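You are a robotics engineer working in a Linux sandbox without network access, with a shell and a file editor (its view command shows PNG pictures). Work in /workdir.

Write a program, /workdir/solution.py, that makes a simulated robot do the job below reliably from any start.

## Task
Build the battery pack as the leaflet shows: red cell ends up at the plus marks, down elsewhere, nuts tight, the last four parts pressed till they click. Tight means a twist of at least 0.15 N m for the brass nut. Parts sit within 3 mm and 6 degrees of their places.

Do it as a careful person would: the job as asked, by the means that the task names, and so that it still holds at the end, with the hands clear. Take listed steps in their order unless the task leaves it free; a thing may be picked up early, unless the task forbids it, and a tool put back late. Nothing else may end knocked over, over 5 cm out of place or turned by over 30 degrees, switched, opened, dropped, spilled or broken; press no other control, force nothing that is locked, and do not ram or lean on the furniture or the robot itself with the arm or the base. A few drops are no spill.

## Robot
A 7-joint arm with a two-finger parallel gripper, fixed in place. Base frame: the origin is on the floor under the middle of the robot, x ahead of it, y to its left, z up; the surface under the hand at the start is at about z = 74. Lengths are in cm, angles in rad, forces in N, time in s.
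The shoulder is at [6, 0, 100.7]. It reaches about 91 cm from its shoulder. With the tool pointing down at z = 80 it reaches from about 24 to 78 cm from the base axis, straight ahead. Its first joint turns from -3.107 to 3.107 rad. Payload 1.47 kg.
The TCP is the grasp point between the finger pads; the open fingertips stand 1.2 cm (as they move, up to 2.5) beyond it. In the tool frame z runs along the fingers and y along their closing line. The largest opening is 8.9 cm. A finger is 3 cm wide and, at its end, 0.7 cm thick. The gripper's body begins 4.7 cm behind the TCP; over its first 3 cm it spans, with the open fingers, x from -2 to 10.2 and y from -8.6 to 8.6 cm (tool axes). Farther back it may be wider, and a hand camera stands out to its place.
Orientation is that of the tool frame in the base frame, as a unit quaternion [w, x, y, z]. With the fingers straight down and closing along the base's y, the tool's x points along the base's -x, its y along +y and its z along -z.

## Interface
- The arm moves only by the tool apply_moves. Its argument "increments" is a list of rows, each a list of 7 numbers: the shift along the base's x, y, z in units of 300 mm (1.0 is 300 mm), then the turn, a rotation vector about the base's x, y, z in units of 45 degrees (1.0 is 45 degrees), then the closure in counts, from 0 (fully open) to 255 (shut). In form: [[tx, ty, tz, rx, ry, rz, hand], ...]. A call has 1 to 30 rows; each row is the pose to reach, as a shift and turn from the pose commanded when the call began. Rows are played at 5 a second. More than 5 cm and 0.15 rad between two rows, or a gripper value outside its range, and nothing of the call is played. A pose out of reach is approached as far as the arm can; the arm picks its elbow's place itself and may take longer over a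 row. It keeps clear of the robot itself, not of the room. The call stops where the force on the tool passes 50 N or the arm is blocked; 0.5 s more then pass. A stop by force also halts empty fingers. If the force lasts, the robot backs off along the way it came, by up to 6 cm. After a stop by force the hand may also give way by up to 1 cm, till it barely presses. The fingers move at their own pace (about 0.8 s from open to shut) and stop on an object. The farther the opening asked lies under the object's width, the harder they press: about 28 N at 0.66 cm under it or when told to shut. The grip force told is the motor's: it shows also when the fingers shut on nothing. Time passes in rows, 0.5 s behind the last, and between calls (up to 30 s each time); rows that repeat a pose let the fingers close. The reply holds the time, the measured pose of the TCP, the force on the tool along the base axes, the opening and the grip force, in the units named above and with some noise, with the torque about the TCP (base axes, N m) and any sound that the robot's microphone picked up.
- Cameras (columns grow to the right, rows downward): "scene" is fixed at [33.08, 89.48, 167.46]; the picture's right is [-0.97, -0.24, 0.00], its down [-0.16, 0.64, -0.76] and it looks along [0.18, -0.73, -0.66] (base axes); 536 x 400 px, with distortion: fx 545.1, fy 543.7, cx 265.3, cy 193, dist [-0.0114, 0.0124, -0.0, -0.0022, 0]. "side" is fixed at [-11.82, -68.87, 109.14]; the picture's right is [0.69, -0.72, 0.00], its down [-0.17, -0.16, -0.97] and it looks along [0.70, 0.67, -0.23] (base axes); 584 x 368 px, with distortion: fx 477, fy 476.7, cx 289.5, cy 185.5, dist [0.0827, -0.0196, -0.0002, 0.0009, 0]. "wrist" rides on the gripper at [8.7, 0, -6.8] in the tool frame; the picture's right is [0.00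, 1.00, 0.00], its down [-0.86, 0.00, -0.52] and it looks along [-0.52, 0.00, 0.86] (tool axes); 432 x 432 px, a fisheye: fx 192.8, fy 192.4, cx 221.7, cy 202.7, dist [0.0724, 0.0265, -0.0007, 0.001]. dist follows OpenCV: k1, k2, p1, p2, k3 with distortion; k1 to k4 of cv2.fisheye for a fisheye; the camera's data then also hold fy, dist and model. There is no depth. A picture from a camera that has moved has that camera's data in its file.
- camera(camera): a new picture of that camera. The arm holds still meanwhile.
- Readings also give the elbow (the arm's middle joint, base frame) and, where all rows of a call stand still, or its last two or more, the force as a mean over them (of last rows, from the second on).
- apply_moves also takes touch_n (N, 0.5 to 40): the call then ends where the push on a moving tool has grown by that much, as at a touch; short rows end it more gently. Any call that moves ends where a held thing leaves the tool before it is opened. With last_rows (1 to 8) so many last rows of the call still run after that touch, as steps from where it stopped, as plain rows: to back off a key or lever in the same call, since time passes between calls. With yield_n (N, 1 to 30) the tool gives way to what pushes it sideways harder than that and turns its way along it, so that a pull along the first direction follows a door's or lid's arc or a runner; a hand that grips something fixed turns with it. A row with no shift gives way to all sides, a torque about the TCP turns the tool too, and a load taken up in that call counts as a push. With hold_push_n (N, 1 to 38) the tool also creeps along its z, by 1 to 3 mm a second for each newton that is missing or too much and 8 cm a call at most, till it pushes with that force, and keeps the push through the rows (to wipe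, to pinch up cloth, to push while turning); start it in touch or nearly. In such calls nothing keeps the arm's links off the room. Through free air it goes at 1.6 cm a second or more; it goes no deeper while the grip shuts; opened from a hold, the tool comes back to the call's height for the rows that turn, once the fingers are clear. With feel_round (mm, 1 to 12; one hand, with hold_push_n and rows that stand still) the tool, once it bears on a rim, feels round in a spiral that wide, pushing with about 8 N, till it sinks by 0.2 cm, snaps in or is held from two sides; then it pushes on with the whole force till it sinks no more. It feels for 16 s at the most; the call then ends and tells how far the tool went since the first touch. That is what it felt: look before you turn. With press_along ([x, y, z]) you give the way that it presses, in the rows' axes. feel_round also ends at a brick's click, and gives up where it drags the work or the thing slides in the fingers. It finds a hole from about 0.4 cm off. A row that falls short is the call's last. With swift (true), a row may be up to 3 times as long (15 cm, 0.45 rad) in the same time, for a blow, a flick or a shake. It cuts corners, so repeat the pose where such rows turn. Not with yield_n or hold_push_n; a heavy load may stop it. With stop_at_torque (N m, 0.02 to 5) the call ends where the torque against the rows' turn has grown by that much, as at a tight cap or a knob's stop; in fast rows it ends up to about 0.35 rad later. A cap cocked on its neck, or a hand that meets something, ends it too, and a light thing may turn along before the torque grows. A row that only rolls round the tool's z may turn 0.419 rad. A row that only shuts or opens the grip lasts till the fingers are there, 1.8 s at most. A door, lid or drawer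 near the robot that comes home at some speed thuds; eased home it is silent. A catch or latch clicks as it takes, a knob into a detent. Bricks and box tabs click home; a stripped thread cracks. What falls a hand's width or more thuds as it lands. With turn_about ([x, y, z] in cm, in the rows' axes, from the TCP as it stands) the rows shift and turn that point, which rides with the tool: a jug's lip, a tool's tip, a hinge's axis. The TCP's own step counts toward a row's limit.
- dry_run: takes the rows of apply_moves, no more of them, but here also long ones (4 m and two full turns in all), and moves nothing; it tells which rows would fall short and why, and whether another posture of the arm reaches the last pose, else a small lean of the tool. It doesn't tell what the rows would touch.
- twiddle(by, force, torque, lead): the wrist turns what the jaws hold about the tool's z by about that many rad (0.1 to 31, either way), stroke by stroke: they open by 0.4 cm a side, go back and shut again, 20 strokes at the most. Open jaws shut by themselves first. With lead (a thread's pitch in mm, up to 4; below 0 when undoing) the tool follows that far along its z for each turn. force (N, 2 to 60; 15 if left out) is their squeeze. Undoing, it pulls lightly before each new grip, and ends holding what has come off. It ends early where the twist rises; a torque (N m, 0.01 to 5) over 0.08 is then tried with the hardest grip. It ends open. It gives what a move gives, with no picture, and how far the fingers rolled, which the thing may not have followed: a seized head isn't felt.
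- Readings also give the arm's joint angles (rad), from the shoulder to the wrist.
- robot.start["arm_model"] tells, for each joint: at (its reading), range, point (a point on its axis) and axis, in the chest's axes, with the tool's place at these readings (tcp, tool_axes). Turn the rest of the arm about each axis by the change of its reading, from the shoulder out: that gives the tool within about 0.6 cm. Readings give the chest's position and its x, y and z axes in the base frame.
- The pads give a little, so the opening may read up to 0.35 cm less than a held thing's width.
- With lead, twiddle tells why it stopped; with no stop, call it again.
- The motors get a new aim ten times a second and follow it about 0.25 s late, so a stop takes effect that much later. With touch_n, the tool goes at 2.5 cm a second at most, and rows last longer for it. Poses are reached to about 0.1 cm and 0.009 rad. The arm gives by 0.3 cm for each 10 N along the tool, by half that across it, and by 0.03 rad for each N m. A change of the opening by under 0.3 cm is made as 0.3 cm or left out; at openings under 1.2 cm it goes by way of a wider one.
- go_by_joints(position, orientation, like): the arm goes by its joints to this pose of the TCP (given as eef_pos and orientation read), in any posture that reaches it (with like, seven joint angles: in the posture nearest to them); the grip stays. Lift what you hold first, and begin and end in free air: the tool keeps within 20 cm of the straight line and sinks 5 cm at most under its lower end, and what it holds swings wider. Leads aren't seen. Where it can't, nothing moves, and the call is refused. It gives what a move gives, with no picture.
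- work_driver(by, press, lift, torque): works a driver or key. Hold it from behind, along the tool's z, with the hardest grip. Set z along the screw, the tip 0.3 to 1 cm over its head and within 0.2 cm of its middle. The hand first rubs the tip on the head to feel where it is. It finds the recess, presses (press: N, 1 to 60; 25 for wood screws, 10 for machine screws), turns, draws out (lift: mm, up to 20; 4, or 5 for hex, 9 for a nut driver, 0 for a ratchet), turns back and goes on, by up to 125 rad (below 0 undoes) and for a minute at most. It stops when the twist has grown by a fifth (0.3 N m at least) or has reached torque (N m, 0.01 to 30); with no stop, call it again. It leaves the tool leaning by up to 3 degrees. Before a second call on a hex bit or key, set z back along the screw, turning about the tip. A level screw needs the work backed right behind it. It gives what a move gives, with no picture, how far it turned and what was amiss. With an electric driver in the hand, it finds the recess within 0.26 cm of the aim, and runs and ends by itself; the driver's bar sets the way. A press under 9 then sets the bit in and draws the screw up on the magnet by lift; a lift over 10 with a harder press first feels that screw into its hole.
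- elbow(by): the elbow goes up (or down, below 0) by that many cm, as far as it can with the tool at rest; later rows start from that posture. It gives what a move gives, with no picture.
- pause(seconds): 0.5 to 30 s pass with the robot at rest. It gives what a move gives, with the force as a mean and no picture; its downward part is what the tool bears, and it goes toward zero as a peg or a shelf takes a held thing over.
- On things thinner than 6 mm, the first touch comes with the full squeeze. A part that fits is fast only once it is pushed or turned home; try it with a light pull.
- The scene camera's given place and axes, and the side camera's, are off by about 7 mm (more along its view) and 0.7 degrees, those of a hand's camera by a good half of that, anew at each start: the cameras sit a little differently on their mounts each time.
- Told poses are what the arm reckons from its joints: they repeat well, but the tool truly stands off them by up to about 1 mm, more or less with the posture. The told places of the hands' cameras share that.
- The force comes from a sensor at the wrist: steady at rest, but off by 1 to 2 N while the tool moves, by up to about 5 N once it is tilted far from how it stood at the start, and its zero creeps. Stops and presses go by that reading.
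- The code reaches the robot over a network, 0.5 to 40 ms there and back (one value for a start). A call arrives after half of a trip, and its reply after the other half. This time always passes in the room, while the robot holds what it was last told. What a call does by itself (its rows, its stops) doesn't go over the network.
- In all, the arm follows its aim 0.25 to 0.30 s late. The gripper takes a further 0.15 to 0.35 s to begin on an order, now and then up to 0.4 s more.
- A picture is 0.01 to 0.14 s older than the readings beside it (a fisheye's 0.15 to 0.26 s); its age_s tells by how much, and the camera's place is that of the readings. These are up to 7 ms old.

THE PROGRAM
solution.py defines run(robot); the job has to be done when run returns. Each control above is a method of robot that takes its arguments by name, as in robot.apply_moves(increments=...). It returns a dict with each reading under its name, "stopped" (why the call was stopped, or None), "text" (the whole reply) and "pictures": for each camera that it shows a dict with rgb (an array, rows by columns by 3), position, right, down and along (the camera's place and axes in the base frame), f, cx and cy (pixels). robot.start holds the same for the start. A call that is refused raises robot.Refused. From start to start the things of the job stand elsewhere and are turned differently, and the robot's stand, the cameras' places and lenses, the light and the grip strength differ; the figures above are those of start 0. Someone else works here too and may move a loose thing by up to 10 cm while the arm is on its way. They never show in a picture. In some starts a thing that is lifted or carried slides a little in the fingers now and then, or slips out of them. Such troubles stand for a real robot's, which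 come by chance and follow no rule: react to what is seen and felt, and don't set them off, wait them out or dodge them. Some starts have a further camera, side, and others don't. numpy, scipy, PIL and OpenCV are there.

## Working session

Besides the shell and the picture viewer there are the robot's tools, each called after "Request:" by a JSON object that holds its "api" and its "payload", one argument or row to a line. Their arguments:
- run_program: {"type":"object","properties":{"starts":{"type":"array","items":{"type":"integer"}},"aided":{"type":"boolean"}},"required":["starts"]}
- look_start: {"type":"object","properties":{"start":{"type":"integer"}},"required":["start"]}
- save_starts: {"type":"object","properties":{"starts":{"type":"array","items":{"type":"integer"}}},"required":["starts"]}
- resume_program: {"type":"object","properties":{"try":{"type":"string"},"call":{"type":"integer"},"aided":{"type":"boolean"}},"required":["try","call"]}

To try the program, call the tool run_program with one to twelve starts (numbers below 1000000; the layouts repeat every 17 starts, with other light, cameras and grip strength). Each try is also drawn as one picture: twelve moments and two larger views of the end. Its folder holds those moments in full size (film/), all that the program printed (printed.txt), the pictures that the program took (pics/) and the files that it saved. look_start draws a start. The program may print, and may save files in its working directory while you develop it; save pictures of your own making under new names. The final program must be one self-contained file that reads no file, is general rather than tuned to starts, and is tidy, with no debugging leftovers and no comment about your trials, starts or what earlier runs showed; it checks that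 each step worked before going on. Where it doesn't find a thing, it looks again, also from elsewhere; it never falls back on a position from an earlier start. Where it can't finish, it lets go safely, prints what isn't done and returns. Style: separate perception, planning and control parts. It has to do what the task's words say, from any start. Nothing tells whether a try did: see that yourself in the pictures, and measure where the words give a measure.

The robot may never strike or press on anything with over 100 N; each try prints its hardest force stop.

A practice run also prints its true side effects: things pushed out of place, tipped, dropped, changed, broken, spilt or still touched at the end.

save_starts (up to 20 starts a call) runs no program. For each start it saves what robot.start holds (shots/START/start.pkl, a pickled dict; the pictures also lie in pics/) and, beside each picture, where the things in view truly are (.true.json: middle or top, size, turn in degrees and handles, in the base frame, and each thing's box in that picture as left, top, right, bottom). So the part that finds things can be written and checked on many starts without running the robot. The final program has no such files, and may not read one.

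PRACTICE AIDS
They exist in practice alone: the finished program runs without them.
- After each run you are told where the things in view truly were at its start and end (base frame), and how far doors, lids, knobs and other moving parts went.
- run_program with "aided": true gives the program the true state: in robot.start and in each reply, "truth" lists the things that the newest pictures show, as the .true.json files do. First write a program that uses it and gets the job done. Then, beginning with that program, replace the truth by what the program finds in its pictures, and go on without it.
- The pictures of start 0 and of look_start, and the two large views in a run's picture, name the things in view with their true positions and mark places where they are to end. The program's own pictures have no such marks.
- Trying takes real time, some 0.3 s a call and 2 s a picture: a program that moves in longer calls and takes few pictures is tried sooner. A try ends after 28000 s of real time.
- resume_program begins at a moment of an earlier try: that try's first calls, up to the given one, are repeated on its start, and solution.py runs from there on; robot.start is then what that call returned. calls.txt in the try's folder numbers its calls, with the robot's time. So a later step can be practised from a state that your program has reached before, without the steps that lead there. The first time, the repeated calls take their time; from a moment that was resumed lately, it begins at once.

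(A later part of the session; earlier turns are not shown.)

```bash
cd /workdir && ls && wc -l src/*.py dev/*.py
```

```text
dev
pics
runs
shots
solution.py
src
start0
   230 src/00_head.py
   168 src/10_kit.py
   257 src/20_vision.py
   291 src/30_find.py
   111 src/35_scene.py
    90 src/40_plan.py
   204 src/45_grasp.py
   113 src/50_arm.py
   212 src/60_hand.py
   149 src/70_job.py
    29 dev/base.py
    32 dev/cam.py
  1825 dev/core.py
    19 dev/e1.py
    22 dev/e10.py
    10 dev/e11.py
    25 dev/e12.py
    12 dev/e13.py
    17 dev/e14.py
    21 dev/e2.py
    21 dev/e20.py
    36 dev/e3.py
    22 dev/e4.py
    18 dev/e5.py
    23 dev/e6.py
    13 dev/e7.py
    21 dev/e8.py
    14 dev/e9.py
     9 dev/ed.py
    15 dev/f1.py
     7 dev/f2.py
    19 dev/f3.py
    17 dev/f4.py
    33 dev/f5.py
     7 dev/f6.py
    65 dev/fitdim.py
    61 dev/lib.py
    13 dev/mont.py
    33 dev/st.py
    20 dev/sv.py
    20 dev/t_find.py
    22 dev/t_plan.py
    18 dev/t_survey.py
    79 dev/tail.py
    20 dev/trace.py
    47 dev/x.py
  4510 total
```

```bash
cd /workdir && cat src/00_head.py src/10_kit.py src/20_vision.py
```

```text
"""Builds the battery pack of the leaflet: cells, contact plate, nuts, circuit board, case, cap and fuse.

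The file has five parts: geometry, the shapes of the kit, perception, planning and control.
Lengths are in cm, angles in rad, forces in N; poses are 4 x 4 matrices in the robot's base frame.
"""
import contextlib
import functools
import itertools
from dataclasses import dataclass, replace

import cv2
import numpy as np
from numpy.linalg import inv, norm
from scipy.spatial.transform import Rotation

# ======================================================================================================
# Geometry
# ======================================================================================================

X, Y, Z = np.eye(3)


def vec(*values):
    return np.array(values, float)


def unit(v):
    return v / (norm(v, axis=-1, keepdims=True) + 1e-12)


def wrap(angle):
    return (angle + np.pi) % (2 * np.pi) - np.pi


def rot(rotvec):
    rotvec = np.array(rotvec, float)
    return Rotation.from_rotvec(rotvec.reshape(-1, 3)).as_matrix().reshape(*rotvec.shape, 3)


def rotvec_of(matrix):
    return Rotation.from_matrix(matrix).as_rotvec()


def about(axis, angles):
    """Rotation matrices about an axis, one for each angle."""
    return rot(np.multiply.outer(angles, axis))


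def pose(position=(0, 0, 0), rotation=np.eye(3)):
    T = np.zeros(np.broadcast_shapes(np.shape(position)[:-1], rotation.shape[:-2]) + (4, 4))
    T[..., :3, :3], T[..., :3, 3], T[..., 3, 3] = rotation, position, 1
    return T


def turn(axis, angles):
    return pose(rotation=about(axis, angles))


def apply(T, points):
    """Points moved by a pose, or by each pose of a stack."""
    if T.ndim == 2:
        return np.asarray(points, float) @ T[:3, :3].T + T[:3, 3]
    return points @ T[..., :3, :3].swapaxes(-1, -2) + T[..., None, :3, 3]


def moved(T, shift=(0, 0, 0), rotvec=(0, 0, 0)):
    """T shifted along, and turned in place about, the base's axes."""
    return pose(T[..., :3, 3] + shift, rot(rotvec) @ T[..., :3, :3])


def difference(T, start):
    """Shift and rotation vector that take `start` to T."""
    return np.r_[T[:3, 3] - start[:3, 3], rotvec_of(T[:3, :3] @ start[:3, :3].T)]


def apart(T, other):
    """The distance and the angle between two poses."""
    return norm(difference(T, other).reshape(2, 3), axis=1)


def angle_between(a, b):
    return np.arctan2(norm(np.cross(a, b), axis=-1), (a * b).sum(-1))


def swing(a, b):
    """Rotation vector of the shortest turn from direction a to direction b."""
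    return unit(np.cross(a, b)) * angle_between(a, b)[..., None]


def heading(v):
    return np.arctan2(v[..., 1], v[..., 0])


def middle_of(points):
    return (points.min(0) + points.max(0)) / 2


def spaced(low, high, step):
    return np.linspace(low, high, max(2, int(np.ceil((high - low) / step)) + 1))


class Box:
    """A block along its owner's axes. `look` names its colour; without one it is not searched for."""

    def __init__(self, x, y, z, look=None):
        spans = [(-s / 2, s / 2) if np.isscalar(s) else sorted(s) for s in (x, y, z)]
        self.low, self.high = np.array(spans, float).T
        self.look, self.flat = look, (self.low == self.high).any()

    def outline(self, eye, step):
        """Points of the outline seen from `eye`, with the directions along it and out of it.

        Edges beside a face that shows as a mere sliver are left out, as the picture blurs the two sides together.
        """
        facing = [eye < self.low, eye > self.high]
        ends = [self.low, self.high]
        rows = [np.zeros((0, 9))]
        for k, a, b in itertools.product(range(3), (0, 1), (0, 1)):
            i, j = (k + 1) % 3, (k + 2) % 3
            length = self.high[k] - self.low[k]
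            count = int(length / step)
            if facing[a][i] != facing[b][j] and count:
                edge = np.zeros((count, 9))
                edge[:, k] = self.low[k] + length * (np.arange(count) + 1) / (count + 1)
                edge[:, [i, j, 3 + k, 6 + i, 6 + j]] = ends[a][i], ends[b][j], 1, 2 * a - 1, 2 * b - 1
                face, across = (i, j) if facing[a][i] else (j, i)
                breadth = (self.high - self.low)[across] * np.abs(unit(eye - edge[:, :3])[:, face]) / step
                rows.append(edge[(breadth < 0.25) | (breadth > 1.4)])
        return np.vstack(rows)

    def hides(self, eye, points):
        way = points - eye
        way[np.abs(way) < 1e-9] = 1e-9
        margin = np.minimum(0.01, (self.high - self.low) / 2)
        a, b = (self.low + margin - eye) / way, (self.high - margin - eye) / way
        enter, leave = np.minimum(a, b).max(1), np.maximum(a, b).min(1)
        return (enter < leave) & (enter < 1) & (leave > 0)

    def distance(self, points):
        beyond = np.maximum(self.low - points, points - self.high)
        return norm(np.maximum(beyond, 0), axis=-1) + np.minimum(beyond.max(-1), 0)

    def surface(self, step):
        grid = np.stack(np.meshgrid(*[spaced(a, b, step) for a, b in zip(self.low, self.high)]), -1).reshape(-1, 3)
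        return grid[self.distance(grid) > -1e-6]


class Rod:
    """A cylinder along its owner's z; with no length it is a disc that is seen from the `side` only."""

    def __init__(self, diameter, z, look=None, at=(0, 0), side=1):
        self.radius, self.at, self.look, self.side = diameter / 2, vec(*at), look, side
        self.flat = np.isscalar(z)
        self.z = (z, z) if self.flat else sorted(z)

    def outline(self, eye, step):
        count = max(10, int(2 * np.pi * self.radius / step))
        angles = np.arange(count) * 2 * np.pi / count
        radial = np.c_[np.cos(angles), np.sin(angles), np.zeros(count)]
        axis = vec(*self.at, 0)
        rim = axis + self.radius * radial
        if self.flat:
            disc = np.c_[rim + self.z[0] * Z, np.cross(Z, radial), radial]
            return disc[unit(eye - disc[:, :3])[:, 2] * self.side > 0.3]
        wall_seen = ((eye - rim) * radial).sum(1) > 0
        rows = []
        for z, sign in zip(self.z, (-1, 1)):
            edge = np.c_[rim + z * Z, np.cross(Z, radial), radial + sign * Z]
            rows.append(edge[wall_seen != ((eye[2] - z) * sign > 0)])
        away = norm(eye[:2] - self.at)
        if away > self.radius:
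            heights = spaced(*self.z, step / unit(vec(away, eye[2] - np.mean(self.z)))[0])[1:-1]
            for sign in (-1, 1):
                out = rot(Z * (heading(eye - axis) + sign * np.arccos(self.radius / away)))[:, 0]
                line = np.tile(np.r_[axis + self.radius * out, Z, out], (len(heights), 1))
                line[:, 2] = heights
                rows.append(line)
        return np.vstack(rows)

    def hides(self, eye, points):
        if self.flat:
            return np.zeros(len(points), bool)
        way = points - eye
        way[np.abs(way) < 1e-9] = 1e-9
        off = eye[:2] - self.at
        square, along = (way[:, :2] ** 2).sum(1), way[:, :2] @ off
        root = np.sqrt(np.maximum(along ** 2 - square * (off @ off - (self.radius - 0.01) ** 2), 0))
        a, b = (self.z[0] + 0.01 - eye[2]) / way[:, 2], (self.z[1] - 0.01 - eye[2]) / way[:, 2]
        enter = np.maximum((-along - root) / square, np.minimum(a, b))
        leave = np.minimum((-along + root) / square, np.maximum(a, b))
        return (enter < leave) & (enter < 1) & (leave > 0)

    def distance(self, points):
        across = norm(points[..., :2] - self.at, axis=-1) - self.radius
        along = np.maximum(self.z[0] - points[..., 2], points[..., 2] - self.z[1])
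        return np.hypot(np.maximum(across, 0), np.maximum(along, 0)) + np.minimum(np.maximum(across, along), 0)

    def surface(self, step):
        angles = spaced(0, 2 * np.pi, min(0.8, step / self.radius))[:-1]
        ring = self.at + self.radius * np.c_[np.cos(angles), np.sin(angles)]
        rings = [np.c_[ring, np.full(len(ring), z)] for z in spaced(*self.z, step)]
        return np.vstack(rings + [[[*self.at, z] for z in self.z]])


class Shape:
    """A rigid thing made of boxes and rods."""

    def __init__(self, *solids):
        self.solids = solids
        self.points = np.vstack([s.surface(0.7) for s in solids])
        self.middle = middle_of(self.points)
        self.radius = norm(self.points - self.middle, axis=1).max()

    def fine_points(self):
        return np.vstack([s.surface(0.15) for s in self.solids])

    def hides(self, eye, points):
        return np.any([s.hides(eye, points) for s in self.solids], axis=0)

    def distance(self, points):
        return np.min([s.distance(points) for s in self.solids], axis=0)

    def outline(self, eye, step):
        """The unhidden outline rows of all coloured solids, and the index of the solid of each row."""
        parts = [(i, s.outline(eye, step)) for i, s in enumerate(self.solids) if s.look]
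        rows = np.vstack([r for _, r in parts])
        owner = np.concatenate([np.full(len(r), i) for i, r in parts])
        free = ~self.hides(eye, rows[:, :3])
        return rows[free], owner[free]


# ======================================================================================================
# The shapes of the hand and of the kit
# ======================================================================================================

FULL_OPENING = 8.87
GRIP_GAP = 1.1
CAMERA_IN_TOOL = pose((8.626, 0.043, -6.747), rot((-0.426, -0.426, 1.5283)))


def finger_reach(opening):
    """How far the fingertips stand beyond the TCP; they swing on links of 5.5 cm."""
    return float(np.sqrt(5.5 ** 2 - (opening / 2 - 0.9) ** 2) - 3.0)


def finger_pair(x, y, z, look=None):
    return [Box(x, (side * y[0], side * y[1]), z, look) for side in (-1, 1)]


@functools.cache
def finger_pads(opening):
    """The pads as the hand camera sees them; the plain boxes mask where they meet their links."""
    half, tip = opening / 2 + 0.035, finger_reach(opening) - 0.1
    return Shape(*finger_pair(3.0, (half, half + 0.74), (tip - 3.3, tip), "dark"),
                 *finger_pair(4.0, (half + 0.4, half + 2), (-6, tip - 1.9)),
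                 *finger_pair(4.0, (half - 0.5, half + 2), (-6, tip - 3.1)))


@functools.cache
def hand_screen(opening):
    """What the hand hides from its own camera, with a small margin."""
    half, tip = opening / 2, finger_reach(opening)
    return Shape(Box(8, 12, (-14, -4.9)),
                 *finger_pair(3.4, (half - 0.05, half + 0.9), (tip - 4.5, tip + 0.15)),
                 *finger_pair(2.2, (half, half + 1.8), (tip - 4.5, tip - 1.5)),
                 *finger_pair(3.4, (half - 1.0, half + 2.8), (-6, tip - 4.0)),
                 *finger_pair(2.0, (0, half + 7), (-8, tip - 5.6)))


@functools.cache
def finger_points(width):
    """Points around the room that the fingers take as they shut on a thing of this width, the tips first."""
    inner, outer, tip = width / 2 + 0.15, (width + GRIP_GAP) / 2, finger_reach(width)
    solids = [(box, 0.5) for box in finger_pair(3.0, (inner, outer + 0.75), (tip - 4, tip))]
    solids += [(box, 0.6) for box in finger_pair(1.8, (outer + 0.9, outer + 1.45), (tip - 4, tip - 1.05))]
    solids += [(box, 1.0) for box in finger_pair(2.9, (inner - 0.6, outer + 2.6), (-4.7, tip - 4))]
    points = np.vstack([box.surface(step) for box, step in solids])
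    return points[np.argsort(-points[:, 2], kind="stable")]


HAND_BODY = np.vstack([solid.surface(1.8) for solid in (
    Box(5.2, 15, (-12, -4.7)), Box((2.6, 7.2), 2, (-14, -9)), Box((7.2, 11), 3.2, (-10.2, -6.2)),
    Box((-7.5, 4.5), 9, (-24, -12)))])

POCKETS = [(2.35 * column, y) for y in (1.3, -1.3) for column in range(-2, 3)]
STUDS = [(-6.6, 0), (6.6, 0)]

# The holder's frame lies on the bench: x to the right as seen from the front, y to the back.
HOLDER_TOP = Shape(Box(16.15, 5.5, (1.7, 3.1)), *[Rod(2.07, 3.1, "dark", at) for at in POCKETS],
                   *[Rod(0.5, (3.1, 9.45), "grey", at) for at in STUDS])
HOLDER = Shape(*HOLDER_TOP.solids, Box(22.9, 10.8, (0, 0.85)), Box(20.9, 8.9, (0.85, 1.68)),
               Box(16.9, 6.2, (1.7, 1.7), "grey"))
RACK_HOLE = Shape(Rod(3.2, (0, 2.5)))
CELL = Shape(Rod(1.76, (-3.25, 1.95), "blue"), Rod(1.76, (1.95, 3.18), "red"),
             Rod(0.67, 3.2, "white"), Rod(1.47, -3.25, "bright", side=-1))
PLATE = Shape(Box(15.38, 4.89, (0, 0.6), "white"), *[Rod(0.66, 0.6, "dark", at) for at in STUDS],
              *[Rod(0.6, (0.6, 1.7), at=(x, 0)) for x in (-3.3, 3.3)])
NUT = Shape(Rod(2.16, (-0.75, 0.75), "yellow"), Rod(0.6, 0.75, "dark"), Rod(0.6, -0.75, "dark", side=-1))
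BOARD = Shape(Box(8.2, 4.02, (0, 0.2), "green"), Box(2.9, 2.0, (0.2, 1.3)), Box(2.88, 1.98, (1.3, 1.3), "bright"),
              *[Box((x - 0.33, x + 0.33), (y - 0.33, y + 0.33), (0.2, 0.2), "red")
                for x in (-3.5, 3.5) for y in (-1.4, 1.4)])
CASE = Shape(Box(16.63, 5.95, (0, 8.63), "green"), Box((-0.46, 2.86), 2.34, (8.63, 10.02), "grey"),
             Box((-6.78, -3.22), 1.58, (8.63, 10.0), "grey"), Box((-6.39, -3.61), 0.52, (10.0, 10.0), "dark"))
CAP = Shape(Box(4.0, 3.03, (0, 1.62), "red"))
FUSE = Shape(Box(2.96, 0.84, (1.18, 3.4)), *[Box(2.88, (y, y), (1.22, 3.36), "yellow") for y in (-0.43, 0.43)],
             *[Box((x - 0.42, x + 0.42), 0.1, (0.02, 1.21), "grey") for x in (-0.8, 0.8)])


@dataclass(eq=False)
class Pinch:
    """Two opposite faces that the fingers can take: those of a box, across one of its axes."""
    box: Box
    axis: int
    cost: float = 0.0

    @property
    def width(self):
        return float((self.box.high - self.box.low)[self.axis])


@dataclass(eq=False)
class Kind:
    name: str
    count: int
    shape: Shape
    colours: tuple          # the colours that it is found by, the main one first
    rests: list             # the orientations in which it can stand or lie
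    wobble: float           # how far it may lean from these
    twins: np.ndarray       # the turns that make no difference to it
    pinches: list
    flips: tuple = ()       # the axes of half turns after which it looks nearly, but not quite, the same

    def paint(self):
        """For each of its colours, grey included, the points of the surface that have it."""
        solids = {colour: [s for s in self.shape.solids if s.look == colour] for colour in (*self.colours, "grey")}
        return {colour: np.vstack([s.surface(self.shape.radius / 4) for s in group])
                for colour, group in solids.items() if group}

    def body(self):
        """The points of the surface that it is found by."""
        return np.vstack([self.paint[colour] for colour in self.colours])


UPRIGHT, LYING, OVERTURNED = about(X, vec(0, np.pi / 2, np.pi))
ROLLING = about(Y, np.pi / 2)
ONE_WAY, TWO_WAYS, ALL_ROUND = (turn(Z, np.arange(n) * 2 * np.pi / n) for n in (1, 2, 24))

KINDS = {kind.name: kind for kind in (
    Kind("case", 1, CASE, ("green",), [UPRIGHT, LYING], 0.06, ONE_WAY,
         [Pinch(Box(5, 6.0, (4.5, 8.65)), 1), Pinch(Box((-0.5, 2.9), 2.34, (8.65, 10.05)), 0, 0.5)], (X, Y, Z)),
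    Kind("plate", 1, PLATE, ("white",), [UPRIGHT], 0.2, TWO_WAYS,
         [Pinch(Box(15.4, 4.93, (-0.1, 0.6)), 1)] +
         [Pinch(Box((x - 0.3, x + 0.3), 0.3, (0.6, 1.7)), 0, 2.5) for x in (-3.3, 3.3)]),
    Kind("board", 1, BOARD, ("green",), [UPRIGHT], 0.3, TWO_WAYS,
         [Pinch(Box(2.82, 2.0, (0.2, 1.3)), k) for k in (0, 1)] + [Pinch(Box(8.2, 4.02, (-0.3, 0.2)), 1, 0.7)]),
    Kind("cap", 1, CAP, ("red",), [UPRIGHT], 0.1, TWO_WAYS, [Pinch(Box(4.1, 3.07, (0, 1.7)), k) for k in (0, 1)]),
    Kind("fuse", 1, FUSE, ("yellow",), [LYING, UPRIGHT], 0.15, TWO_WAYS,
         [Pinch(Box(2.92, 0.85, (1.25, 3.35)), k) for k in (0, 1)], (X,)),
    Kind("cell", 10, CELL, ("blue", "red"), [UPRIGHT, ROLLING], 0.02, ALL_ROUND,
         [Pinch(Box(0.6, 1.82, 6.4), 1)], (X,)),
    Kind("nut", 2, NUT, ("yellow",), [UPRIGHT, ROLLING], 0.04, ALL_ROUND, [Pinch(Box(0.6, 2.16, 1.5), 1)]))}


@dataclass(eq=False)
class Seat:
    """Where a part belongs. Heights are counted from there."""
    name: str
    kind: Kind
    base: str               # the kind of thing in whose frame the pose is given
    pose: np.ndarray
    mouth: float            # where the part begins to go in
    release: float          # where it is let go
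    button: tuple = None    # the point of the part that is pressed till it clicks
    push: float = 0.0       # the force that it takes to get it down to where it is let go
    drop: float = 0.0       # how far it then sinks by itself


def cell_seat(index):
    """The leaflet marks the first, third and fifth pocket of each row with a plus."""
    row, column = divmod(index, 5)
    return Seat(f"cell {column + 1} of the {('back', 'front')[row]} row", KINDS["cell"], "holder",
                pose((*POCKETS[index], 4.5), about(X, np.pi * (column % 2))), 1.85, 1.3, drop=1.3)


CELL_SEATS = [cell_seat(index) for index in range(10)]
PLATE_SEAT = Seat("the contact plate", KINDS["plate"], "holder", pose(Z * 7.8), 1.7, 0.0)
NUT_SEATS = [Seat(f"the {side} nut", KINDS["nut"], "holder", pose((*at, 9.75)), 0.5, 0.0)
             for side, at in zip(("left", "right"), STUDS)]
CLICK_SEATS = [Seat("the circuit board", KINDS["board"], "plate", pose(Z * 0.88), 0.82, 0.17, (0, 0, 1.3)),
               Seat("the case", KINDS["case"], "holder", pose(Z * 1.94), 8.1, 0.13, (0.3, 0, 10.05)),
               Seat("the cap", KINDS["cap"], "case", pose((1.2, 0, 8.7)), 1.35, 0.21, (0, 0, 1.75)),
               Seat("the fuse", KINDS["fuse"], "case", pose((-5, 0, 8.8)), 1.25, 0.52, (0, 0, 3.35), push=16)]
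THREAD_PITCH = 0.1
TIGHT_NUT_HEIGHT = 9.13
TIGHT_TORQUE = 0.23


# ======================================================================================================
# Perception: pictures, and fitting shapes to their edges
# ======================================================================================================

BENCH_TINT = vec(1.24, 1.0, 0.72)


def likeness(look, rgb):
    """How much colours look like the named one; it falls across the outline of a thing of that colour."""
    r, g, b = np.moveaxis(np.log(np.maximum(rgb, 0) + 12), -1, 0)
    if look == "red":
        return np.minimum(r - g, 0.9)
    if look == "blue":
        return b - r
    if look == "green":
        return g - 0.7 * r - 0.3 * b
    if look == "yellow":
        return np.minimum(1.5 * g - 0.5 * r - b, 1.0)
    if look == "white":
        return b - 0.75 * r
    if look == "grey":
        return 0.7 * b - r
    return (r + g + b) / (-3 if look == "dark" else 3)


def tints(rgb):
    """Red over green, green over blue and brightness, all as logarithms."""
    r, g, b = np.moveaxis(np.log(np.maximum(rgb, 0) + 6), -1, 0)
    return r - g, g - b, (r + g + b) / 3


def colour_masks(rgb):
    """Which pixels have the colour of which kind of part."""
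    red, yellow, light = tints(rgb)
    return {"red": (red > 0.62) & (yellow < 0.6),
            "blue": (yellow < 0.04) & (red + yellow < -0.04),
            "green": (red < -0.02) & (yellow > 0.12),
            "yellow": (yellow > 0.36 + 0.9 * red) & (red > 0.05) & (red < 0.55),
            "wood": (red > 0.12) & (red < 0.5) & (yellow > 0.22) & (yellow < 0.7),
            "grey": (np.abs(red - 0.06) < 0.16) & (np.abs(yellow - 0.05) < 0.18),
            "white": (np.abs(red - 0.03) < 0.1) & (np.abs(yellow - 0.08) < 0.15) & (light > 4.3)}


def filled(mask):
    contours, _ = cv2.findContours(np.uint8(mask), cv2.RETR_EXTERNAL, cv2.CHAIN_APPROX_SIMPLE)
    return cv2.drawContours(np.zeros(mask.shape, np.uint8), contours, -1, 1, cv2.FILLED)


def look_up(image, pixels):
    """The values of an image at the nearest whole pixels."""
    column, row = np.moveaxis(np.clip(pixels + 0.5, 0, vec(*image.shape[1::-1]) - 1).astype(int), -1, 0)
    return image[row, column]


class Mount:
    """What is known of one camera: its true pose relative to the told one, and its colour balance."""

    def __init__(self):
        self.offset = np.eye(4)
        self.gain = np.ones(3)


class View:
    """One picture with its camera. A picture of the hand camera also knows the hand's pose and opening."""

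    def __init__(self, picture, mount, tool=None, opening=None):
        axes = np.array([picture["right"], picture["down"], picture["along"]], float).T
        self.told = pose(picture["position"], rot(rotvec_of(axes)))
        self.mount, self.tool, self.opening = mount, tool, opening
        self.focal = vec(picture["f"], picture.get("fy", picture["f"]))
        self.centre = vec(picture["cx"], picture["cy"])
        self.dist = np.array(picture.get("dist", np.zeros(5)), float)
        self.fisheye = picture.get("model") == "fisheye"
        self.image = cv2.GaussianBlur(np.asarray(picture["rgb"], np.float32), (0, 0), 0.6)

    @property
    def pose(self):
        return self.told @ self.mount.offset

    @property
    def eye(self):
        return self.pose[:3, 3]

    def project(self, points):
        x, y, z = np.moveaxis(apply(inv(self.pose), points), -1, 0)
        k = self.dist
        if self.fisheye:
            radius = np.hypot(x, y) + 1e-12
            angle = np.arctan2(radius, z)
            scale = angle * np.polyval([*k[3::-1], 1], angle ** 2) / radius
            u, v = x * scale, y * scale
        else:
            x, y = np.clip([x, y] / np.maximum(z, 1e-3), -1.2, 1.2)
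            square = x * x + y * y
            scale = np.polyval([k[4], k[1], k[0], 1], square)
            u = x * scale + 2 * k[2] * x * y + k[3] * (square + 2 * x * x)
            v = y * scale + k[2] * (square + 2 * y * y) + 2 * k[3] * x * y
        return np.stack([u, v], -1) * self.focal + self.centre

    def in_frame(self, pixels, border=4):
        size = vec(*self.image.shape[1::-1])
        inside = ((pixels > border) & (pixels < size - 1 - border)).all(-1)
        if self.fisheye:
            inside &= norm((pixels - self.centre) / self.focal, axis=-1) < 1.15
        return inside

    def colours(self, pixels):
        grid = pixels.astype(np.float32)
        found = cv2.remap(self.image, grid[..., 0], grid[..., 1], cv2.INTER_CUBIC, borderMode=cv2.BORDER_REPLICATE)
        return found * self.mount.gain.astype(np.float32)

    def covered(self, things):
        """Which pixels the (shape, pose) pairs cover."""
        mask = np.zeros(self.image.shape[:2], np.uint8)
        for shape, T in things:
            for solid in shape.solids:
                pixels = np.clip(self.project(apply(T, solid.surface(3))), -1e4, 1e4)
                cv2.fillConvexPoly(mask, cv2.convexHull(np.int32(pixels + 0.5)), 1)
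        return mask

    def clear(self):
        """Which pixels show the room, and not the hand or the rim of the lens."""
        hand = [] if self.tool is None else [(hand_screen(self.opening), self.tool)]
        return self.in_frame(np.indices(self.image.shape[1::-1]).T) & (self.covered(hand) == 0)

    def gaps(self):
        """For each colour, how far each pixel is from a patch of that colour."""
        return {colour: cv2.distanceTransform(1 - filled(mask & self.clear), cv2.DIST_L2, 3)
                for colour, mask in colour_masks(self.image * self.mount.gain).items()}

    def sees(self, points, others=(), with_hand=True):
        """Which points are in the frame and hidden neither by the hand nor by the (shape, pose) pairs."""
        seen = self.in_frame(self.project(points))
        if with_hand and self.tool is not None:
            others = [*others, (hand_screen(self.opening), self.tool)]
        eye = self.eye
        rays = unit(points - eye)
        for shape, T in others:
            if (norm(np.cross(apply(T, shape.middle) - eye, rays), axis=1) < shape.radius).any():
                back = inv(T)
                seen &= ~shape.hides(apply(back, eye), apply(back, points))
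        return seen


@dataclass
class Edges:
    """Outline points of a shape in one view, matched to the picture."""
    points: np.ndarray     # in the base frame
    slopes: np.ndarray     # pixels outward for each cm that a point moves
    misses: np.ndarray     # pixels outward from a point to the edge in the picture
    weights: np.ndarray    # 0 where no edge was found
    owners: np.ndarray     # index of the solid


def match_edges(view, shape, T, reach, others=(), with_hand=True):
    """Search the picture across the shape's outline, up to `reach` pixels to each side.

    No edge can be expected where the outline runs in front of another thing of the same shape and colours.
    """
    eye = apply(inv(T), view.eye)
    rows, owners = shape.outline(eye, 2.5 * norm(eye - shape.middle) / view.focal[0])
    points = apply(T, rows[:, :3])
    seen = view.sees(2 * points - view.eye, [other for other in others if other[0] is shape], False)
    seen = (seen | np.array([s.flat for s in shape.solids])[owners]) & view.sees(points, others, with_hand)
    points, rows, owners = points[seen], rows[seen], owners[seen]
    if not len(points):
        return Edges(points, points, np.zeros(0), np.zeros(0), owners)
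    pixels = view.project(points)
    jacobian = np.stack([view.project(points + 0.01 * axis) - pixels for axis in (X, Y, Z)], -1) / 0.01
    along, out = (np.einsum("nij,nj->ni", jacobian, rows[:, k:k + 3] @ T[:3, :3].T) for k in (3, 6))
    normals = unit(np.c_[-along[:, 1], along[:, 0]])
    normals *= np.where((normals * out).sum(1) < 0, -1, 1)[:, None]

    offsets = np.arange(-np.ceil(reach) - 2, np.ceil(reach) + 2.1, 0.5)
    strips = view.colours(pixels[:, None] + offsets[:, None] * normals[:, None])
    like = np.zeros(strips.shape[:2])
    for i in np.unique(owners):
        like[owners == i] = likeness(shape.solids[i].look, strips[owners == i])
    change = norm(strips[:, 2:] - strips[:, :-2], axis=-1)
    before, here, after = change[:, 2:-4], change[:, 3:-3], change[:, 4:-2]
    drop = like[:, :-8] - like[:, 8:]
    strength = np.clip(drop / 0.25, 0, 1) * here / (here + 3) * ((here >= before) & (here > after))
    best = np.argmax(strength * np.exp(-0.7 * (offsets[4:-4] / reach) ** 2), axis=1)
    pick = np.arange(len(best)), best
    fine = 0.25 * (after[pick] - before[pick]) / np.maximum(2 * here[pick] - before[pick] - after[pick], 1e-6)
    weights = np.where(strength[pick] > 0.15, strength[pick], 0)
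    misses = np.where(weights > 0, offsets[4:-4][best] + fine, 0)
    return Edges(points, np.einsum("ni,nij->nj", normals, jacobian), misses, weights, owners)


def robust(edges, reach):
    return edges.weights / (1 + (edges.misses / (0.35 * reach)) ** 2) ** 2


def levers(edges, origin):
    """Pixels outward for each cm of shift and each rad of turn about the origin."""
    return np.c_[edges.slopes, np.cross(edges.points - origin, edges.slopes)]


@dataclass
class Fit:
    pose: np.ndarray
    score: float           # share of the visible outline that lies on an edge of the right colour
    count: int             # number of visible outline points


def fit_shape(views, shape, guess, slack, reaches=(8, 7, 6, 5, 4, 3, 3, 2), others=(), axes=np.eye(3)):
    """Move a shape from the guessed pose till its outline lies on the edges in all views.

    `slack` is how far the guess may be off along and about each of the `axes`.
    """
    frame = np.kron(np.eye(2), axes)
    stiffness = frame @ np.diag(4 / np.maximum(slack, 1e-5) ** 2) @ frame.T
    T = guess
    for reach in reaches:
        normal, pull = stiffness.copy(), stiffness @ difference(guess, T)
        for view in views:
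            edges = match_edges(view, shape, T, reach, others)
            rows, weights = levers(edges, T[:3, 3]), robust(edges, reach) * min(1, (3 / reach) ** 2)
            normal += rows.T * weights @ rows
            pull += rows.T @ (weights * edges.misses)
        step = np.linalg.solve(normal, pull)
        T = moved(T, step[:3], step[3:])
    return rate_shape(views, shape, T, others)


def rate_shape(views, shape, T, others=()):
    matches = [match_edges(view, shape, T, 2, others) for view in views]
    hits = np.concatenate([(e.weights > 0) * np.exp(-(e.misses / 1.3) ** 4) for e in matches])
    return Fit(T, float(hits.sum() / (len(hits) + 2)), len(hits))


def calibrate(views, holder):
    """Find how the hand camera sits on its mount, from the fingers and the holder; returns the holder's pose."""
    mount = views[0].mount
    stiffness = np.diag(1 / vec(2, 2, 2, 0.001, 0.001, 0.2, 0.5, 0.5, 0.5, 0.02, 0.02, 0.02) ** 2)
    guess = holder
    mount.offset = np.eye(4)
    for reach in np.repeat((12, 10, 9, 8, 6, 5, 4, 3, 2), 3):
        normal = stiffness.copy()
        pull = stiffness @ np.r_[difference(guess, holder), difference(np.eye(4), mount.offset)]
        for view in views:
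            to_camera = np.kron(np.eye(2), view.pose[:3, :3])
            for shape, T, share in ((HOLDER, holder, 1.0), (finger_pads(view.opening), view.tool, 0.3)):
                edges = match_edges(view, shape, T, reach, with_hand=shape is HOLDER)
                rows = np.c_[levers(edges, T[:3, 3]) * (shape is HOLDER), -levers(edges, view.eye) @ to_camera]
                weights = share * robust(edges, reach)
                normal += rows.T * weights @ rows
                pull += rows.T @ (weights * edges.misses)
        step = np.linalg.solve(normal, pull)
        holder = moved(holder, step[:3], step[3:6])
        mount.offset = mount.offset @ pose(step[6:9], rot(step[9:]))
    return holder
```

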